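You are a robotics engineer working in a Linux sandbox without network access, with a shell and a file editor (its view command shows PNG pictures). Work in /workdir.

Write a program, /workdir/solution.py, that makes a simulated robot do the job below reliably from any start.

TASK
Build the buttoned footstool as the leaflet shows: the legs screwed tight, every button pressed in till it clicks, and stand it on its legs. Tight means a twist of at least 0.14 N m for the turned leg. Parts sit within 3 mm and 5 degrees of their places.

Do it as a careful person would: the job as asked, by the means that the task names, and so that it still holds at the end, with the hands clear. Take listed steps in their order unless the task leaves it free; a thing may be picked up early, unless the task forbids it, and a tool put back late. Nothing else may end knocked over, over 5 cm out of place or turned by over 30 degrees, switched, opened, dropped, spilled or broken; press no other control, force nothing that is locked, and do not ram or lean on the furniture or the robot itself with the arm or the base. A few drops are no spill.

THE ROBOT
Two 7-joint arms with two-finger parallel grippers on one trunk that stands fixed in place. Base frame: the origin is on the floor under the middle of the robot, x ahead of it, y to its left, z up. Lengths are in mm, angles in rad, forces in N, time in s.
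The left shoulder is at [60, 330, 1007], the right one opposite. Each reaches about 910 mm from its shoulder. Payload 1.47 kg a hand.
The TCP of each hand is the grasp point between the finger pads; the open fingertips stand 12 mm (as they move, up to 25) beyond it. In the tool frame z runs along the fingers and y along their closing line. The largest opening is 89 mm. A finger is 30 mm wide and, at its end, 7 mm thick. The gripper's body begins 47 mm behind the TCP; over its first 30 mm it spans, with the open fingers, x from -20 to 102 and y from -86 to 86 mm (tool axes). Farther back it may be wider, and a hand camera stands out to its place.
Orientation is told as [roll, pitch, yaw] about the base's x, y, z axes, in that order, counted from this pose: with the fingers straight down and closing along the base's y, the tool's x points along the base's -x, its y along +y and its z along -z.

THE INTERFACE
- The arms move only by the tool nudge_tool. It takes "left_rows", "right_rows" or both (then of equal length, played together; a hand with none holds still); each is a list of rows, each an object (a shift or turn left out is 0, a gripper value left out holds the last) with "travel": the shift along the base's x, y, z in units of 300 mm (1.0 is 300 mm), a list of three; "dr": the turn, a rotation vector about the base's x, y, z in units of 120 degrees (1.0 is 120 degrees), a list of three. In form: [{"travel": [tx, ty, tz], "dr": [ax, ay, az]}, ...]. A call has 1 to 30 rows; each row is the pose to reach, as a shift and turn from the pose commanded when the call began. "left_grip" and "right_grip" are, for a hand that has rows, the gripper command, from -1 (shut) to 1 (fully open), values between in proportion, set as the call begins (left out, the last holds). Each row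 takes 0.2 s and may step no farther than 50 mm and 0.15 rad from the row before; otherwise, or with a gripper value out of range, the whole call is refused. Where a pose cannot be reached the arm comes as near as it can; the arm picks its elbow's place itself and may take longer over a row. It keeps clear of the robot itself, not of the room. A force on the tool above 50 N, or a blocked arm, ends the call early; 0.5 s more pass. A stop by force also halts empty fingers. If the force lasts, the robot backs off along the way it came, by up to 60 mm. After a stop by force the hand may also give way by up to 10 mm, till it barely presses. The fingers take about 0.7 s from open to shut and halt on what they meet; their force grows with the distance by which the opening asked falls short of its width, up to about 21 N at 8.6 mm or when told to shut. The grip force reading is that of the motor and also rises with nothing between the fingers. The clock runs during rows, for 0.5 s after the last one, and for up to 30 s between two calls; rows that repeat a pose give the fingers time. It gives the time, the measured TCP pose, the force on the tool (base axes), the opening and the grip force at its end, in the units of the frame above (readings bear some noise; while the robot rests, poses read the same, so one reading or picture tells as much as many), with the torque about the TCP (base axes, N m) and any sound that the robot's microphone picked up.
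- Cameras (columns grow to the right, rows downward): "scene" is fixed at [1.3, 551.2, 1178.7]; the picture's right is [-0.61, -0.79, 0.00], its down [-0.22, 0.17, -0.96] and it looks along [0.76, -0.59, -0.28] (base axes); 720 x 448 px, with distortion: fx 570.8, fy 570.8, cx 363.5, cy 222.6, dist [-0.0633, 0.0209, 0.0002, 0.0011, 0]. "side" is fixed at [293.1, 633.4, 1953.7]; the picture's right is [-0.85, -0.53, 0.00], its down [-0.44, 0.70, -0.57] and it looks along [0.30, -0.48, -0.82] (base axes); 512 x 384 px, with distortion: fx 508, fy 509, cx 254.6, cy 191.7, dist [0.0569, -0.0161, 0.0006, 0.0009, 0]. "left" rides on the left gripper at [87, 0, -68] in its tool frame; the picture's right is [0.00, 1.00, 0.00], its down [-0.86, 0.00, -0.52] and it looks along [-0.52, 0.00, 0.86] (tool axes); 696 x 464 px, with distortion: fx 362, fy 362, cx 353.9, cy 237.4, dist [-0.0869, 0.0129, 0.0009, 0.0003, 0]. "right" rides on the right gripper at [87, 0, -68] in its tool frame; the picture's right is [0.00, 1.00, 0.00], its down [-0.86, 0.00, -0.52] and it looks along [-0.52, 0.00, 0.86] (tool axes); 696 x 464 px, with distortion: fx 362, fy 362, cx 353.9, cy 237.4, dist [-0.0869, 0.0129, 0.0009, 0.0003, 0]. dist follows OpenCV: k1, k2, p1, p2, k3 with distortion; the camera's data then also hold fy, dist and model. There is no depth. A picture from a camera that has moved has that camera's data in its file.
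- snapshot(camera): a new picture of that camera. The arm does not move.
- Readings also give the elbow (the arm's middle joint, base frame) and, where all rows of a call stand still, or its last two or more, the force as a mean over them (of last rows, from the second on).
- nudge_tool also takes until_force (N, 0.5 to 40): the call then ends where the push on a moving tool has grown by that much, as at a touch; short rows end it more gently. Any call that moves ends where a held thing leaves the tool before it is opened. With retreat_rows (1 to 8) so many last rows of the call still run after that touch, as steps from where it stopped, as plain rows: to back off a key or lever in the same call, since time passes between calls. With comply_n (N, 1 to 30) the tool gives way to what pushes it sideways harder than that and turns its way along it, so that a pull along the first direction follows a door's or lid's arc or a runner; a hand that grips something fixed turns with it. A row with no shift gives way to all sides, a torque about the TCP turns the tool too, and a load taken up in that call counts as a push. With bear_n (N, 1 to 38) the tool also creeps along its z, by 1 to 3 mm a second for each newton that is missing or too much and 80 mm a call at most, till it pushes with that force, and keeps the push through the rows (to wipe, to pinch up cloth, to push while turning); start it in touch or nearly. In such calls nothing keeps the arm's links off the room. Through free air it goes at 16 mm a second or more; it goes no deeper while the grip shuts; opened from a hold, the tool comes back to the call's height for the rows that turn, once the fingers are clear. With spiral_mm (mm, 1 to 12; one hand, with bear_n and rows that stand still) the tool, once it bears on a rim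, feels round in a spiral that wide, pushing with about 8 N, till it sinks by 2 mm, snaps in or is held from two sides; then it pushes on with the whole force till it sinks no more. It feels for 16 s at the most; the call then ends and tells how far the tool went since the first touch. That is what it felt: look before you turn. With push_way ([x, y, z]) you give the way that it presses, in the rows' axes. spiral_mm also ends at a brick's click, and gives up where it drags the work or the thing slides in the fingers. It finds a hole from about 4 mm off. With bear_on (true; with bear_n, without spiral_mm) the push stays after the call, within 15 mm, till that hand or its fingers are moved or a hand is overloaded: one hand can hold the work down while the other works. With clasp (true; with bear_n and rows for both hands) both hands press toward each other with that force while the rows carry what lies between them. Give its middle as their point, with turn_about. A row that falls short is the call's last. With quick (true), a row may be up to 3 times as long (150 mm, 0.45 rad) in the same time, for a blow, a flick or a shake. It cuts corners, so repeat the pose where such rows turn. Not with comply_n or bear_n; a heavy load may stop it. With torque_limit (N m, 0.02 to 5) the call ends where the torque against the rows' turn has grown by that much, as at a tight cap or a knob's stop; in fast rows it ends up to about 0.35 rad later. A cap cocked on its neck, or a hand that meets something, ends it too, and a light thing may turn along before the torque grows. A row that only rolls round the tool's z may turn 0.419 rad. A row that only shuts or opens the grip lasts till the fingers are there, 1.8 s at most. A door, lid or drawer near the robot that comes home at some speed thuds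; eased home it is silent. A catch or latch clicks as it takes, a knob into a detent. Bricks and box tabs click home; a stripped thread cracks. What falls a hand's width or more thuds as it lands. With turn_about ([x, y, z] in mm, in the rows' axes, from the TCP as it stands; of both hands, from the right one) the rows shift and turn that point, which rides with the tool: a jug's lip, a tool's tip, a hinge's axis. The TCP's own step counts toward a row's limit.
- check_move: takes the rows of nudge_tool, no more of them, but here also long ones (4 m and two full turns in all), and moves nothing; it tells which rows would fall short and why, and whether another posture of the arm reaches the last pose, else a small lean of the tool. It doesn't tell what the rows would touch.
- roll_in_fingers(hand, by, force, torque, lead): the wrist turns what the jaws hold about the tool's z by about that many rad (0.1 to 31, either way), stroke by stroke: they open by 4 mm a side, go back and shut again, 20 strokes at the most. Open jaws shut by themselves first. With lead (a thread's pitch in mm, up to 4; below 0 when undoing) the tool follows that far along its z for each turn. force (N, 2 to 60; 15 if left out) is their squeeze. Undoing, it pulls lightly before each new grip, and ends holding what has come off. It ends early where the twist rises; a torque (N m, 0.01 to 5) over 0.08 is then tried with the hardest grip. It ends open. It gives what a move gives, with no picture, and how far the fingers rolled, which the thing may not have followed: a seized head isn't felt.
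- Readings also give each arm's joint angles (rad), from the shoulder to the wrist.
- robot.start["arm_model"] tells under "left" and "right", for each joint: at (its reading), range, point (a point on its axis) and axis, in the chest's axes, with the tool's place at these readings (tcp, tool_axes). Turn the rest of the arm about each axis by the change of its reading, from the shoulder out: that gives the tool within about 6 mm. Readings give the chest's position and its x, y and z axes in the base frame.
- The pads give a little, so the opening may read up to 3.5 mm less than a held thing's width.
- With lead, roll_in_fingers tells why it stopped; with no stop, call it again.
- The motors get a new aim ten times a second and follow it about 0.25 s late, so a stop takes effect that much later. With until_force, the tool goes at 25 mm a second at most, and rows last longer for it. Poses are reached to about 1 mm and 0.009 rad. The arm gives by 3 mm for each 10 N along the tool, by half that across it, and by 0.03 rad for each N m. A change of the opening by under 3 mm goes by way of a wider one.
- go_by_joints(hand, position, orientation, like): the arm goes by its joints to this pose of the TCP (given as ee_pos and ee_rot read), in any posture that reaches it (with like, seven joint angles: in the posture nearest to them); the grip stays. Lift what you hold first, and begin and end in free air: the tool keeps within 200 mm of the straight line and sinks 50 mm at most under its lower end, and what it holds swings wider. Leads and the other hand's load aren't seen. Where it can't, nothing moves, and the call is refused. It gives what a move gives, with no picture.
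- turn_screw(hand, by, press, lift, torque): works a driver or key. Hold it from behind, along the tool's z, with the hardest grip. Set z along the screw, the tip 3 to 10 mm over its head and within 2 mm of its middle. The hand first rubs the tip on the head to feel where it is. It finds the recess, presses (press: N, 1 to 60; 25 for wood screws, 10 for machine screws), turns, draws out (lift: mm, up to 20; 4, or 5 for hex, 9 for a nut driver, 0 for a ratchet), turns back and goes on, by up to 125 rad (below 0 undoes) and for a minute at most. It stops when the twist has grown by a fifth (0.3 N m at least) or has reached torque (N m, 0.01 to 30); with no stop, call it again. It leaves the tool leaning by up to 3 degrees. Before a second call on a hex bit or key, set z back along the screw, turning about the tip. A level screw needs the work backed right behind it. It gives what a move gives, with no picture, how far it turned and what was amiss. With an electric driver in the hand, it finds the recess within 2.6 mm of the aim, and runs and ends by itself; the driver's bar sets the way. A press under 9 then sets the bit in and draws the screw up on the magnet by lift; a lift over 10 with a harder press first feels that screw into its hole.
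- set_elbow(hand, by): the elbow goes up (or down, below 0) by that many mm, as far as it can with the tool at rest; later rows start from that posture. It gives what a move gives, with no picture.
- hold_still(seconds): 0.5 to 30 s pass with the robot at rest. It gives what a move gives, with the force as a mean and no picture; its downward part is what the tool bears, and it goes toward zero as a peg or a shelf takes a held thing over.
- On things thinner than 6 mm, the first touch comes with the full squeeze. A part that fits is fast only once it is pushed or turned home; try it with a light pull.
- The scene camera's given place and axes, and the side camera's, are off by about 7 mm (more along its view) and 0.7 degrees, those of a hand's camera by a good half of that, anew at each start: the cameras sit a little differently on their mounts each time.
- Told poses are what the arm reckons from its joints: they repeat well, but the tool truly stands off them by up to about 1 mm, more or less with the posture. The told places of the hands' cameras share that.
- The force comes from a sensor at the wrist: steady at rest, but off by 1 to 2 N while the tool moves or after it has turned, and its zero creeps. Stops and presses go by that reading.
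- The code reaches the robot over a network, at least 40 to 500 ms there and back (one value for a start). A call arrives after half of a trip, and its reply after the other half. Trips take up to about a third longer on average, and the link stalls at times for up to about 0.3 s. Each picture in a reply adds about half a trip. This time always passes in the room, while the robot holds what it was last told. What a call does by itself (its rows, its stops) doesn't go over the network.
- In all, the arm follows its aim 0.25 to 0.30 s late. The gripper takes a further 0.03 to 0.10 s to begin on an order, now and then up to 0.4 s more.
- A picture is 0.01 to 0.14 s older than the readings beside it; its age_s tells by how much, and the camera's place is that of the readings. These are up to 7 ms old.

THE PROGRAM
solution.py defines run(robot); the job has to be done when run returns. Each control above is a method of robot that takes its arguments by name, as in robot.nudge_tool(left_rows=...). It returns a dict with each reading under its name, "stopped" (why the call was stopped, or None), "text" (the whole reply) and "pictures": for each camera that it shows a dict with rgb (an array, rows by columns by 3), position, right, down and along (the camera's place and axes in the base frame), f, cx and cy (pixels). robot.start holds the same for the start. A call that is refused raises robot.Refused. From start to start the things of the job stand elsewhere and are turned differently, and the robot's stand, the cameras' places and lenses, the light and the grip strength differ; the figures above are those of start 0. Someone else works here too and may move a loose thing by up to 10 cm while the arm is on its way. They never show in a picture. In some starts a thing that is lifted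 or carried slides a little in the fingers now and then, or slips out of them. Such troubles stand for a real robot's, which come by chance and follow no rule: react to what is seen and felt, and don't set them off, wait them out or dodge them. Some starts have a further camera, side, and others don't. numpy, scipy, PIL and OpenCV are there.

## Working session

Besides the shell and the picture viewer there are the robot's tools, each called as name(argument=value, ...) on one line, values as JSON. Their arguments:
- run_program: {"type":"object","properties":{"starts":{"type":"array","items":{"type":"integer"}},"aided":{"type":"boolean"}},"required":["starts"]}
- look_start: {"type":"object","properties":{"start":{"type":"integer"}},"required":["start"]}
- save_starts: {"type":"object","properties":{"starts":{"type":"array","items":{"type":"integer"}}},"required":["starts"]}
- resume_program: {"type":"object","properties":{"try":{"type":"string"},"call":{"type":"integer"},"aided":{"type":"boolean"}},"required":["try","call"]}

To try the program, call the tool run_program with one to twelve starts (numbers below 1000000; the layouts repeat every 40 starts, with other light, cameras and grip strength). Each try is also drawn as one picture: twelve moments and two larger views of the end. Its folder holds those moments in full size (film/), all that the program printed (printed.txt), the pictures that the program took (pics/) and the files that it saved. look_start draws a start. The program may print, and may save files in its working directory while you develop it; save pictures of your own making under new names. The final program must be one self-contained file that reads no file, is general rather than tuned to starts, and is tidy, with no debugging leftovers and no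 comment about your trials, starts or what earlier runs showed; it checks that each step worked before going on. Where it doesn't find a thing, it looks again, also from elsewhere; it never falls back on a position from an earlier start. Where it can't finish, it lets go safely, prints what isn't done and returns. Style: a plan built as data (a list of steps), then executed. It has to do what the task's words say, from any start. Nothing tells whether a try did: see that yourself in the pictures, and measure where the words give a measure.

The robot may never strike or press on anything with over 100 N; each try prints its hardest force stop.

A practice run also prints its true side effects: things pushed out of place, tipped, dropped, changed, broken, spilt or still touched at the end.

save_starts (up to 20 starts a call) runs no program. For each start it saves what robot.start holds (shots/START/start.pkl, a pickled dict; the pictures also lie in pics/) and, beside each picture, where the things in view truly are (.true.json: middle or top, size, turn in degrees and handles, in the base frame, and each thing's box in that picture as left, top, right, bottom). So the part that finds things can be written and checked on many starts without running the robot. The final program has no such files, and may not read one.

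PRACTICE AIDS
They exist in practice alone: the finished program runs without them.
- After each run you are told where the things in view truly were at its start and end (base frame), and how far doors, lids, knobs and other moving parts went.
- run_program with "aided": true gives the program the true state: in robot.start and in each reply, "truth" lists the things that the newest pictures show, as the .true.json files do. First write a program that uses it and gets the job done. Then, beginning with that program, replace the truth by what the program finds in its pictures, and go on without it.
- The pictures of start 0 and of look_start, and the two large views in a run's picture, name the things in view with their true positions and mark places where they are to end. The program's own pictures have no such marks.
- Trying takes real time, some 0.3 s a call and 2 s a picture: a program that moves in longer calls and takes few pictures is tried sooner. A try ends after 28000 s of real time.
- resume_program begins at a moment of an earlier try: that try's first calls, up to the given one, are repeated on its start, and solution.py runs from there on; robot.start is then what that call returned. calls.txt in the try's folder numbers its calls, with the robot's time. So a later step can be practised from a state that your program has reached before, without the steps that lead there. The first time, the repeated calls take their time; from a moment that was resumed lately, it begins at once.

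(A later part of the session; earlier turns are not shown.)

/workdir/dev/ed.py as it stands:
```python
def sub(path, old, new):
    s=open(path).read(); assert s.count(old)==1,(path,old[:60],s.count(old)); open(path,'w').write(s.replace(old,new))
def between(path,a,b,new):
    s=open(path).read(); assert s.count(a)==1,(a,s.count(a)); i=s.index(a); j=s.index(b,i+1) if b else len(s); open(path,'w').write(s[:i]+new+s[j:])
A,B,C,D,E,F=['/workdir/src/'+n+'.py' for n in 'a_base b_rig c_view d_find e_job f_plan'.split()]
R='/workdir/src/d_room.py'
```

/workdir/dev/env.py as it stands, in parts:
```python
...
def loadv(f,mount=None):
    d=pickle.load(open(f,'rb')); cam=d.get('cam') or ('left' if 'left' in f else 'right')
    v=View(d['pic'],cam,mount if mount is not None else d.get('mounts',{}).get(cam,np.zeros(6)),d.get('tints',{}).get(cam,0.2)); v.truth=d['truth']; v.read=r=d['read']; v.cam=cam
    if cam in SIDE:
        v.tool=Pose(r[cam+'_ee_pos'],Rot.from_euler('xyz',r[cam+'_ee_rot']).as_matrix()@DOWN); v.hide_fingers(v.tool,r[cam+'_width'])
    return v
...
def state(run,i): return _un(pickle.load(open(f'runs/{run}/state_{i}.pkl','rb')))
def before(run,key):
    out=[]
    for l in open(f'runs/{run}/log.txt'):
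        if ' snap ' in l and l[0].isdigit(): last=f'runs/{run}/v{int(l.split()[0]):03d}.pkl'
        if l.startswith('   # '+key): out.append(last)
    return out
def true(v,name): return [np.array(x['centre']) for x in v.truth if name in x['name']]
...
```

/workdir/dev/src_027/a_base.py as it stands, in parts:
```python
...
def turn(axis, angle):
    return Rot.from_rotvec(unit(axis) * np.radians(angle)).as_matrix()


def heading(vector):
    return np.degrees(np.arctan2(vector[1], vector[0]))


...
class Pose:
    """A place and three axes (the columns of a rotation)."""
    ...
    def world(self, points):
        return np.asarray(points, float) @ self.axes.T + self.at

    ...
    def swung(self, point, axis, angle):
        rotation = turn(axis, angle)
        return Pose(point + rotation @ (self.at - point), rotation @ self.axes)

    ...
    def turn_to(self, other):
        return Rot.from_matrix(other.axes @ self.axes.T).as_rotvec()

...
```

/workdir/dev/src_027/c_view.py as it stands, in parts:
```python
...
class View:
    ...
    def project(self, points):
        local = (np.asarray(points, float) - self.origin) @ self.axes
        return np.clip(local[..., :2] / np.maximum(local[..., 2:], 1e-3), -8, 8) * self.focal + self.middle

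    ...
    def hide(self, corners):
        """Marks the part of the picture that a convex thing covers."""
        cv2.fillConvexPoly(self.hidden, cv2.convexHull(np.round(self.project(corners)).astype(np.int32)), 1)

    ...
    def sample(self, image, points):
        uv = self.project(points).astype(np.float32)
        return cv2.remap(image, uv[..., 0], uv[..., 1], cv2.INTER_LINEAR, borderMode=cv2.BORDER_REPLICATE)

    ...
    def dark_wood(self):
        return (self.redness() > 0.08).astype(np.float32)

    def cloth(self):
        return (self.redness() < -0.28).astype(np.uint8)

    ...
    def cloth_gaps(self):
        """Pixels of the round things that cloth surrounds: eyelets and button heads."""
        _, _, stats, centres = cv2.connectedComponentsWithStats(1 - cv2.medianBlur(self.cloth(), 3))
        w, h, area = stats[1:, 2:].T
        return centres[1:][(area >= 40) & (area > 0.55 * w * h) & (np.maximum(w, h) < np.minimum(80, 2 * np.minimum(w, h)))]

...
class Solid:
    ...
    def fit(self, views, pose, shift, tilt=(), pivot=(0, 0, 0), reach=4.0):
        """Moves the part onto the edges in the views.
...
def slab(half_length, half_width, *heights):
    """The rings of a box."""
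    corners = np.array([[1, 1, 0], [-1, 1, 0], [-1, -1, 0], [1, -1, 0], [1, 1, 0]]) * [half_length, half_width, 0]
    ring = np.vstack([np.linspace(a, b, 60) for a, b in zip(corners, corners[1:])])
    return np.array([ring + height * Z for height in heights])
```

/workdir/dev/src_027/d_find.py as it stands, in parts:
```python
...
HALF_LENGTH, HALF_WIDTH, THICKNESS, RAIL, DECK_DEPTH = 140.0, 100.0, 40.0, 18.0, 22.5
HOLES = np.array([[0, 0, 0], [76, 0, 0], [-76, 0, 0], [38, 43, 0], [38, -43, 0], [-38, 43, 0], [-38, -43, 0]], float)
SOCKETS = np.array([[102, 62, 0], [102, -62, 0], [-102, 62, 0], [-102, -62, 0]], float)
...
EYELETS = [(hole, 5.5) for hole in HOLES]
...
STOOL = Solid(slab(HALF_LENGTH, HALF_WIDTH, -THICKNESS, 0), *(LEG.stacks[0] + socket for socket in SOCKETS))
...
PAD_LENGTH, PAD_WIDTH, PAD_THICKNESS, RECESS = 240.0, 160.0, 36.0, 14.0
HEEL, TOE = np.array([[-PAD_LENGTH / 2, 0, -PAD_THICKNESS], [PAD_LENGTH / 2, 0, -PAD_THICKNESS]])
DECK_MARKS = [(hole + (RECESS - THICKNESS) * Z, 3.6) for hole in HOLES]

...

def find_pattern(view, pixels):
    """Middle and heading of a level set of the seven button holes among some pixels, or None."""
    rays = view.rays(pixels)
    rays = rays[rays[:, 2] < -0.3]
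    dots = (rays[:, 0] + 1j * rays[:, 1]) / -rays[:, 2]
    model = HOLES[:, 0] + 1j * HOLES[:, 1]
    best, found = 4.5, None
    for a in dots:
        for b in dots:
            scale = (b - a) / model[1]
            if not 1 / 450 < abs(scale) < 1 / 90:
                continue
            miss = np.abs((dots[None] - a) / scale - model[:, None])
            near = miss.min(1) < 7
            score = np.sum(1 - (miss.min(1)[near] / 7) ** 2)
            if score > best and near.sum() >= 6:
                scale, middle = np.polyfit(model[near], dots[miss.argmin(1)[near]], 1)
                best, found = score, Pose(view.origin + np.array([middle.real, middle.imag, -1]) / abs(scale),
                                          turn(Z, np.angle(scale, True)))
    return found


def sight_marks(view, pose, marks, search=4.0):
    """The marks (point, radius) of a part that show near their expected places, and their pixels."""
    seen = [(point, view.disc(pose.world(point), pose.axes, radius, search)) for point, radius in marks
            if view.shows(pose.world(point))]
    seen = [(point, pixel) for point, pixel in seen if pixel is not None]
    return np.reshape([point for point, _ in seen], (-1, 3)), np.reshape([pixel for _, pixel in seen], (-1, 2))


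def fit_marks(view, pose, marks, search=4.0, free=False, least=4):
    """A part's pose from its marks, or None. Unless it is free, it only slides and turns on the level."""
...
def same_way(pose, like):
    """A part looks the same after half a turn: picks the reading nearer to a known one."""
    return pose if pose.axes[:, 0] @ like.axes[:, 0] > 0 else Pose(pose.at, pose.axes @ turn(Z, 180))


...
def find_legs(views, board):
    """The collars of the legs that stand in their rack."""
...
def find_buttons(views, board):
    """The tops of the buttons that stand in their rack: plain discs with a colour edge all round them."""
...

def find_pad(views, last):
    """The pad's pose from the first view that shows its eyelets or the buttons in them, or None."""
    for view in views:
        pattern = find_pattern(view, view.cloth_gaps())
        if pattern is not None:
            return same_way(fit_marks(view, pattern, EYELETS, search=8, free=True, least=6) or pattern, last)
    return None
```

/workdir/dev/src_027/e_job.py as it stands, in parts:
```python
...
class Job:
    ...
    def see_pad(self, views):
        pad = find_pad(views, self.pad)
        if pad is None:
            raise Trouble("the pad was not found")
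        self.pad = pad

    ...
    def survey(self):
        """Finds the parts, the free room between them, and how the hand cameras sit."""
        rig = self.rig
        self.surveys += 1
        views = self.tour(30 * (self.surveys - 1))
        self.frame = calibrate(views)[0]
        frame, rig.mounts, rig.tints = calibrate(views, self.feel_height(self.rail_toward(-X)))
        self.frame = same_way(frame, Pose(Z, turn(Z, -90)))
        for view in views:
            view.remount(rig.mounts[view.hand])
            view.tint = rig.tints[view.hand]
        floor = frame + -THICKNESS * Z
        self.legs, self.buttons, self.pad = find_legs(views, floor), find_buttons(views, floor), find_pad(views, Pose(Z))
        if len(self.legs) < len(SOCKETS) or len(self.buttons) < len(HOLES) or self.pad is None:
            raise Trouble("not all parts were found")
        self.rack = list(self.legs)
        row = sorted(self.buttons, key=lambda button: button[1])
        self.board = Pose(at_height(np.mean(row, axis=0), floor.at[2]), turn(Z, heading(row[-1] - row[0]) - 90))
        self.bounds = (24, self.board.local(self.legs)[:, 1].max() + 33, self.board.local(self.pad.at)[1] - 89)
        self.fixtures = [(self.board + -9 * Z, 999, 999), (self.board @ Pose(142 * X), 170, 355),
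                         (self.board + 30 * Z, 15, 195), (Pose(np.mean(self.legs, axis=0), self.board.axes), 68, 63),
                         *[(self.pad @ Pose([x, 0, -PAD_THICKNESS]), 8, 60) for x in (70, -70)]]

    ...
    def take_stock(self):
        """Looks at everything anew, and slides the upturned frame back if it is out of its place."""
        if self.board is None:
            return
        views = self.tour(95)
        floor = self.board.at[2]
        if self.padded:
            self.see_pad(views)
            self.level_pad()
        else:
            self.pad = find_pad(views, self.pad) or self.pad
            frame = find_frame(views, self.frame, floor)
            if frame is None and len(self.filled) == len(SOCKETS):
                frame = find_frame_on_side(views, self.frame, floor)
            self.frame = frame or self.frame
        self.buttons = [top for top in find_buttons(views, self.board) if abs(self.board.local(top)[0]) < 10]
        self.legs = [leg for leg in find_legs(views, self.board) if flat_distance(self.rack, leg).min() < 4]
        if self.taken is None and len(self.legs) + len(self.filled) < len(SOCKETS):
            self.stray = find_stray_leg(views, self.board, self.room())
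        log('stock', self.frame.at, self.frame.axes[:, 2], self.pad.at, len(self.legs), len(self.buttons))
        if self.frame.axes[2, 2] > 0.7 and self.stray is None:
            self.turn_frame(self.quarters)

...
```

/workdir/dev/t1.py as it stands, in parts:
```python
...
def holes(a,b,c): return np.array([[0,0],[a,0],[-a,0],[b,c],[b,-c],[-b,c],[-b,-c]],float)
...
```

View /workdir/my/a.png

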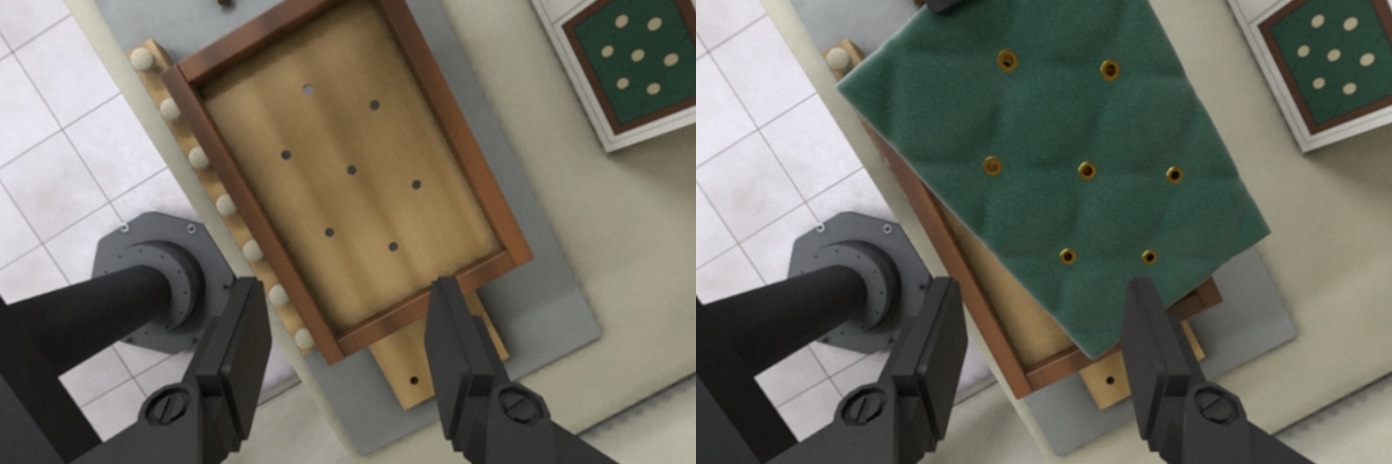

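```bash
cd /workdir
cat > /tmp/e.py <<'EOF'
exec(open('dev/ed.py').read())
between(D,"def find_pattern(","def sight_marks(",'''def find_pattern(view, pixels, plane=np.eye(3)):
    """The pose of the seven button holes among some pixels, parallel to a plane with the given axes; or None."""
    rays = view.rays(pixels) @ plane
    rays = rays[rays[:, 2] < -0.3]
    dots = (rays[:, 0] + 1j * rays[:, 1]) / -rays[:, 2]
    model = HOLES[:, 0] + 1j * HOLES[:, 1]
    best, found = 4.5, None
    for a in dots:
        for b in dots:
            scale = (b - a) / model[1]
            if not 1 / 450 < abs(scale) < 1 / 90:
                continue
            miss = np.abs((dots[None] - a) / scale - model[:, None])
            near = miss.min(1) < 7
            score = np.sum(1 - (miss.min(1)[near] / 7) ** 2)
            if score > best and near.sum() >= 6:
                scale, middle = np.polyfit(model[near], dots[miss.argmin(1)[near]], 1)
                best, found = score, Pose(np.array([middle.real, middle.imag, -1]) / abs(scale), turn(Z, np.angle(scale, True)))
    return found and Pose(view.origin, plane) @ found


''')
between(D,"def find_pad(",None,'''def find_pad(views, last, floor):
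    """The pad's pose, at any slope, from the first view that shows its eyelets or the buttons in them; or None."""
    planes = [last.axes] + [turn(turn(Z, way) @ X, slope) for slope in range(0, 70, 11)
                            for way in np.linspace(0, 360, 1 + slope // 2, endpoint=False)]
    for view in views:
        pixels = view.cloth_gaps()

        def miss(pose):
            return np.minimum(cKDTree(pixels).query(view.project(pose.world(HOLES)))[0], 4).sum()

        patterns = [pattern for pattern in (find_pattern(view, pixels, plane) for plane in planes)
                    if pattern and pattern.at[2] > floor and view.sample(view.cloth(), pattern.world([SOCKETS])).sum() >= 2]
        poses = [fit_marks(view, pattern, EYELETS, search=8, free=True, least=6) or pattern
                 for pattern in sorted(patterns, key=miss)[:4]]
        if poses:
            return same_way(min(poses, key=miss), last)
    return None


def find_stool(view, last, pad):
    """The upright stool's pose from its dark rim, where the pad hides its holes."""
    view.hide(pad.world(PAD_CORNERS * 1.03))
    wood = np.where(view.hidden, 0, 2 * view.dark_wood() - 1).astype(np.float32)
    rings = [slab(HALF_LENGTH + out, HALF_WIDTH + out, -THICKNESS, 0)[:, 3::6] for out in (-14, -4, 5)]
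    shifts = np.mgrid[-45:46:3, -45:46:3, 0:1].reshape(3, -1).T
    guesses = []
    for angle in range(-12, 13, 2):
        pose = last.swung(last.at, Z, angle)
        inner, outer, beside = ([view.sample(wood, pose.world(ring) + shifts[:, None]) for ring in pair] for pair in rings)
        score = (inner[0] + outer[0] - np.minimum(*beside)).mean(1) - (np.linalg.norm(shifts, axis=1) + abs(angle)) / 1000
        guesses.append((score.max(), pose + shifts[score.argmax()]))
    pose, share = STOOL.fit([view], max(guesses, key=lambda guess: guess[0])[1], [2 * X, 2 * Y], [0.02 * Z])
    log('stool', pose.at - last.at, np.degrees(last.turn_to(pose)[2]), share)
    return pose if share > 0.6 else last


''')
sub(D,"DECK_MARKS = ","PAD_CORNERS = slab(PAD_LENGTH / 2, PAD_WIDTH / 2, -PAD_THICKNESS, 0)[:, ::60].reshape(-1, 3)\nDECK_MARKS = ")
sub(E,"        pad = find_pad(views, self.pad)\n","        pad = find_pad(views, self.pad, self.board.at[2])\n")
sub(E,"self.pad = find_pad(views, self.pad) or self.pad","self.pad = find_pad(views, self.pad, floor) or self.pad")
sub(E,"        self.legs, self.buttons, self.pad = find_legs(views, floor), find_buttons(views, floor), find_pad(views, Pose(Z))\n","        self.legs, self.buttons = find_legs(views, floor), find_buttons(views, floor)\n        self.pad = find_pad(views[::-1], Pose(Z), floor.at[2])\n")
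EOF
python3 /tmp/e.py; cat > dev/t23.py <<'EOF'
exec(open('/workdir/dev/env.py').read())
log=lambda *a:None
run='027_start46'; j=state(run,12)['job']; fr=j['frame']
for k,f in enumerate(before(run,'laid')[:14]):
    v=loadv(f); t0=time.time(); pad=find_pad([v],j['pad'],769); t=[x for x in v.truth if 'frame' in x['name']][0]; p=true(v,'pad')[0]
    t1=time.time(); fr=find_stool(v,fr,pad)
    print(k,fr.at[:2]-t['centre'][:2],round(heading(fr.axes[:,0])-t['yaw'],1),'pad',pad.world(-18*Z)-p,'%.1f %.1f'%(t1-t0,time.time()-t1))
bad=0;n=0
for r in sorted(glob.glob('runs/027*')):
    fs=sorted(glob.glob(r+'/v*.pkl')); fs=fs[:10]+before(r[5:],'pad in hand')+before(r[5:],'laid')[:1]+fs[-1:]+([r+'/v313.pkl'] if '46' in r else []); out=''
    for f in fs:
        v=loadv(f); pad=find_pad([v],Pose(Z),769); t=[x for x in v.truth if 'pad' in x['name']]
        if pad is None: out+=' -'; continue
        out+=' %.0f/%.0f'%(np.linalg.norm(pad.world(-18*Z)-t[0]['centre']),abs(np.degrees(np.arccos(pad.axes[2,2]))-t[0]['tilt'])) if t else ' FALSE'
    print(r[-2:],out)
EOF
python3 dev/t23.py
```

```text
0 [-2.05  1.01] -0.3 pad [-1.78 -0.99  1.69] 0.1 0.2
1 [-0.88  0.59] -0.3 pad [-0.34 -0.15  2.27] 0.1 0.2
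2 [-0.12  1.77] -0.5 pad [-0.06  0.88  1.95] 0.1 0.2
3 [-0.79 -1.39] 0.4 pad [-0.7  -1.41  1.53] 0.1 0.2
4 [-0.29  0.04] 0.2 pad [-0.68 -0.49  1.37] 0.1 0.2
5 [-1.19 -0.22] -0.3 pad [-0.76 -1.47  0.56] 0.1 0.2
6 [-1.04  0.33] 0.3 pad [-0.11 -0.99  0.57] 0.1 0.2
7 [-0.96  0.44] 0.3 pad [-0.77 -0.71  1.23] 0.1 0.2
8 [-1.09  0.99] 0.3 pad [ 0.06 -0.77 -0.66] 0.1 0.2
9 [-1.24 -0.17] 0.3 pad [-0.64 -1.81  0.21] 0.1 0.2
10 [-0.33 -0.24] 0.3 pad [-0.58 -1.55  1.61] 0.1 0.1
11 [-0.88  0.1 ] 0.3 pad [-0.2  -0.81  0.4 ] 0.1 0.2
12 [-0.07  0.39] 0.3 pad [-0.49 -0.17  2.18] 0.1 0.2
13 [-0.77 -0.24] 0.3 pad [-0.15 -1.31  0.56] 0.1 0.2
43  - - - - 12/0 7/0 6/0 - 9/0 - 2/0 2/0 2/0 5/0
44  - - - - - - - - 5/0 - 2/1 1/0 1/0 4/0
46  - - - - - 4/0 5/0 - 5/0 - 3/1 1/0 2/0
47  - - - - - - - - 6/1 - 1/0 1/0 0/0 6/0
48  - - - - - - - - 7/0 - 2/0 1/0 2/0 4/0
50  - - - - - - - - 10/1 - 1/0 1/0 1/0 4/0
51  - - - - - - - - 11/1 - 2/0 2/0 2/0 5/0
52  - - - - - - - - 5/0 - 1/0 2/0 2/0 4/0
53  - - - - - - - - 6/1 - 1/1 1/0 1/0 5/0
54  - - - - - - - - 4/0 - 1/0 2/0 1/0 5/0
58  - - - - - - - - 4/0 - 1/0 0/0 1/0 6/0
59  - - - - - - - - 7/0 - -
```

```bash
cd /workdir && wc -l src/*.py && cat dev/mk.py dev/ed.py
```

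```text
   98 src/a_base.py
  180 src/b_rig.py
  212 src/c_view.py
  261 src/d_find.py
   85 src/d_room.py
  776 src/e_job.py
   53 src/f_plan.py
 1665 total
"""mk.py [--from RUN STEP] [--to STEP] [--extra FILE] [--final]"""
import sys,glob,pickle
a=sys.argv[1:]
s=''.join(open(f).read() for f in sorted(glob.glob('/workdir/src/*.py')))
if '--final' not in a:
    st,first,base,last=b'',0,0,None
    if '--from' in a:
        run,first=a[a.index('--from')+1],int(a[a.index('--from')+2])
        st=open(f'{run}/state_{first}.pkl','rb').read(); base=pickle.loads(st)['call']; print('resume',run,'call',base)
    if '--to' in a: last=int(a[a.index('--to')+1])
    if '--extra' in a: s+='\n\n'+open(a[a.index('--extra')+1]).read()
    s+=f'\n_STATE={st!r}\n_FIRST={first}\n_LAST={last}\n_BASE={base}\n'+open('/workdir/dev/hook.py').read()
compile(s,'s','exec'); open('/workdir/solution.py','w').write(s)
def sub(path, old, new):
    s=open(path).read(); assert s.count(old)==1,(path,old[:60],s.count(old)); open(path,'w').write(s.replace(old,new))
def between(path,a,b,new):
    s=open(path).read(); assert s.count(a)==1,(a,s.count(a)); i=s.index(a); j=s.index(b,i+1) if b else len(s); open(path,'w').write(s[:i]+new+s[j:])
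A,B,C,D,E,F=['/workdir/src/'+n+'.py' for n in 'a_base b_rig c_view d_find e_job f_plan'.split()]
R='/workdir/src/d_room.py'
```

```bash
cd /workdir && cat src/a_base.py src/b_rig.py
```

```text
"""Builds the buttoned footstool: legs, turning it over, pad, buttons.

Lengths are in mm and angles in degrees, unless a name says otherwise.
"""
import re

import cv2
import numpy as np
from scipy.ndimage import gaussian_filter, gaussian_filter1d
from scipy.optimize import least_squares
from scipy.spatial import cKDTree
from scipy.spatial.transform import Rotation as Rot

LEFT, RIGHT = "left", "right"
SIDE = {LEFT: 1, RIGHT: -1}
X, Y, Z = np.eye(3)


class Trouble(Exception):
    """A step did not work out."""


class Refusal(Trouble):
    """The robot refused a call, and nothing moved."""


# ---------------------------------------------------------------- geometry

def unit(vector):
    return np.asarray(vector, float) / np.linalg.norm(vector)


def across(axis):
    """Two unit columns at right angles to an axis and to each other."""
    first = unit(np.cross(axis, np.eye(3)[np.abs(axis).argmin()]))
    return np.c_[first, np.cross(axis, first)]


def turn(axis, angle):
    return Rot.from_rotvec(unit(axis) * np.radians(angle)).as_matrix()


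def heading(vector):
    return np.degrees(np.arctan2(vector[1], vector[0]))


def wrap(angle, period=360):
    return (angle + period / 2) % period - period / 2


def flat_distance(a, b):
    return np.linalg.norm(np.subtract(a, b)[..., :2], axis=-1)


def at_height(point, height):
    return np.array([point[0], point[1], height], float)


class Pose:
    """A place and three axes (the columns of a rotation)."""

    def __init__(self, at, axes=np.eye(3)):
        self.at = np.array(at, float)
        self.axes = np.array(axes, float)

    def __matmul__(self, other):
        return Pose(self.world(other.at), self.axes @ other.axes)

    def __add__(self, shift):
        return Pose(self.at + shift, self.axes)

    def inverse(self):
        return Pose(-self.at @ self.axes, self.axes.T)

    def world(self, points):
        return np.asarray(points, float) @ self.axes.T + self.at

    def local(self, points):
        return (np.asarray(points, float) - self.at) @ self.axes

    def back(self, distance):
        return self + -distance * self.axes[:, 2]

    def swung(self, point, axis, angle):
        rotation = turn(axis, angle)
        return Pose(point + rotation @ (self.at - point), rotation @ self.axes)

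    def dipped(self, angle):
        return self.swung(self.at, np.cross(Z, self.axes[:, 2]), angle)

    def turn_to(self, other):
        return Rot.from_matrix(other.axes @ self.axes.T).as_rotvec()

    def toward(self, other, share):
        return Pose(self.at + share * (other.at - self.at),
                    Rot.from_rotvec(share * self.turn_to(other)).as_matrix() @ self.axes)


# ---------------------------------------------------------------- the robot

DOWN = np.diag([-1.0, 1.0, -1.0])
OPEN = 89.0
SHUT = 0.0
WRIST = 247.0  # behind the TCP
STRETCH = 730.0  # from the shoulder to the wrist
WALL_RAIL = (-435, 1125)  # y and z of the rail along the wall beside the right elbow
TUCK = {LEFT: 0.0, RIGHT: -0.6}  # swivel (rad) that keeps a low elbow away from it


def tool_axes(lean, way, spin=180):
    """Fingers leaning from straight down toward a heading; with spin 180 the camera is on top."""
    return turn(Z, way) @ turn(Y, -lean) @ turn(Z, spin) @ DOWN


def tip_length(width):
    """How far the fingertips stand beyond the TCP at an opening."""
    return np.interp(width, [0, 25, 50, 70, OPEN], [25, 24.3, 21.5, 17.5, 12])


def poke(point, axes):
    """The tool's pose when the lowest edge of its shut, leaning fingers is at a point."""
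    return Pose(point - axes @ [-14 * np.sign(axes[2, 0]), 0, tip_length(SHUT)], axes)


class Arm:
    """One arm's kinematics, used to choose postures with the elbow upright."""

    def __init__(self, model, chest):
        self.zero = np.array(model["at"])
        self.low, self.high = np.array(model["range"]).T + [[0.08], [-0.08]]
        self.low[3] = 0.45
        self.points = chest.world(model["point"])
        self.ways = np.array(model["axis"]) @ chest.axes.T
        self.tool = chest @ Pose(model["tcp"], np.array(model["tool_axes"]).T)
        self.shoulder = self.points[0]

    def forward(self, angles):
        """The tool's pose and a point of each joint."""
        link, joints = Pose(np.zeros(3)), []
        for point, rotation in zip(self.points, Rot.from_rotvec(self.ways * (angles - self.zero)[:, None]).as_matrix()):
            joints.append(link.world(point))
            link = link @ Pose(point - rotation @ point, rotation)
        return link @ self.tool, np.array(joints)

    def posture(self, goal, swivel=0.0):
        """Joint angles that reach a pose with the third joint near the given swivel (rad), or None."""
        def miss(angles, weight):
            tool = self.forward(angles)[0]
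            return np.r_[tool.at - goal.at, 200 * tool.turn_to(goal), weight * (angles[2] - swivel)]

        if np.linalg.norm(goal.back(WRIST).at - self.shoulder) > STRETCH:
            return None
        guesses = [[0.4, 0.5, swivel, 1.3, 0, 1.0, roll] for roll in (0, -2, 2)]
        for weight in (60, 3):
            for index, guess in enumerate(guesses):
                fit = least_squares(miss, guess, bounds=(self.low, self.high), args=(weight,),
                                    xtol=1e-4, ftol=1e-4, max_nfev=40)
                if np.linalg.norm(fit.fun[:6]) < 1 and abs(fit.x[2] - swivel) < 0.45 and abs(fit.fun[6]) < 6:
                    return fit.x
                guesses[index] = fit.x
        return None


class Rig:
    """The robot's calls, in terms of poses in the base frame."""

    def __init__(self, robot):
        self.robot = robot
        self.reply = robot.start
        chest = Pose(robot.start["chest position"], np.array(robot.start["chest axes"]).T)
        self.arms = {hand: Arm(robot.start["arm_model"][hand], chest) for hand in SIDE}
        self.aim = {hand: self.pose(hand) for hand in SIDE}
        self.mounts = {hand: np.zeros(6) for hand in SIDE}
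        self.tints = dict.fromkeys(SIDE, 0.2)
        self.clicked = False

    def call(self, name, **arguments):
        try:
            reply = getattr(self.robot, name)(**arguments)
        except self.robot.Refused as refusal:
            raise Refusal(f"{name} was refused: {refusal}") from refusal
        if "left_ee_pos" in reply:
            self.reply = reply
        self.clicked |= bool(re.search("heard:.*(snap|click)", reply["text"]))
        return reply

    def pose(self, hand):
        return Pose(self.reply[hand + "_ee_pos"], Rot.from_euler("xyz", self.reply[hand + "_ee_rot"]).as_matrix() @ DOWN)

    def width(self, hand):
        return self.reply[hand + "_width"]

    def holds(self, hand):
        return self.reply[hand + "_grip_force"] > 5 and self.width(hand) > 2

    def bearing(self, hand, point):
        return heading(point - self.arms[hand].shoulder)

    def reaches(self, hand, *poses):
        return all(self.arms[hand].posture(pose) is not None for pose in poses)

    def clears_wall(self, hand, pose):
        angles = self.arms[hand].posture(pose, TUCK[hand])
        return angles is not None and np.linalg.norm(self.arms[hand].forward(angles)[1][3, 1:] - WALL_RAIL) > 160

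    def look(self, hand):
        view = View(self.call("snapshot", camera=hand)["pictures"][hand], hand, self.mounts[hand], self.tints[hand])
        view.hide_fingers(self.pose(hand), self.width(hand))
        return view

    def hop(self, hand, goal, angles):
        reply = self.call("go_by_joints", hand=hand, position=goal.at.tolist(), like=angles.tolist(),
                          orientation=Rot.from_matrix(goal.axes @ DOWN).as_euler("xyz").tolist())
        self.aim[hand] = self.pose(hand) if reply["stopped"] else goal
        if reply["stopped"]:
            raise Trouble(reply["stopped"])

    def travel(self, hand, goal, swivel=0.0, stride=2.0):
        """Goes through free air by the joints, so that the elbow ends where it is meant to; if refused, in shorter hops."""
        arm, first = self.arms[hand], self.reply[hand + "_joint angles"]
        last = arm.posture(goal, swivel)
        if last is None:
            raise Trouble(f"the {hand} hand cannot reach {goal.at.round()}")
        lowest = min(goal.at[2], self.pose(hand).at[2])
        try:
            for angles in np.linspace(first, last, 2 + int(np.abs(last - first).max() / stride))[1:-1]:
                pose = arm.forward(angles)[0]
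                self.hop(hand, pose + max(lowest - pose.at[2], 0) * Z, angles)
            self.hop(hand, goal, last)
        except Refusal:
            if stride < 0.6:
                raise
            self.travel(hand, goal, swivel, stride / 2)

    def follow(self, paths, widths=None, **options):
        """Plays a list of poses for each hand. Tells whether one of the asked-for stops ended it."""
        for first in range(0, len(next(iter(paths.values()))), 30):
            arguments = dict(options)
            for hand, path in paths.items():
                aim = self.aim[hand]
                arguments[hand + "_rows"] = [{"travel": ((pose.at - aim.at) / 300).tolist(),
                                              "dr": (aim.turn_to(pose) / np.radians(120)).tolist()}
                                             for pose in path[first:first + 30]]
                if widths and widths.get(hand) is not None:
                    arguments[hand + "_grip"] = float(np.clip(2 * widths[hand] / OPEN - 1, -1, 1))
            reply = self.call("nudge_tool", **arguments)
            short = "out of reach" in reply["text"]
            for hand, path in paths.items():
                lost = reply["stopped"] or short or "bear_n" in options
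                self.aim[hand] = self.pose(hand) if lost else path[first:first + 30][-1]
            if reply["stopped"] and "as was asked" in reply["stopped"]:
                return True
            if reply["stopped"] or short:
                raise Trouble(reply["stopped"] or "a pose was out of reach")
        return False

    def move_both(self, goals, width=None, step=40.0, rest=0, **options):
        """Straight moves to a pose for each hand."""
        rows = 1
        for hand, goal in goals.items():
            aim = self.aim[hand]
            rows = max(rows, int(np.ceil(max(np.linalg.norm(goal.at - aim.at) / step,
                                             np.linalg.norm(aim.turn_to(goal)) / 0.13))))
        shares = np.minimum(np.arange(1, rows + rest + 1) / rows, 1)
        paths = {hand: [self.aim[hand].toward(goal, share) for share in shares] for hand, goal in goals.items()}
        return self.follow(paths, dict.fromkeys(goals, width), **options)

    def move(self, hand, goal, width=None, **options):
        return self.move_both({hand: goal}, width, **options)

    def shift(self, hand, by, width=None, **options):
        return self.move(hand, self.aim[hand] + by, width, **options)

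    def grip(self, hands, width, rest=2):
        hands = [hands] if isinstance(hands, str) else hands
        self.move_both({hand: self.aim[hand] for hand in hands}, width, rest=rest)
```

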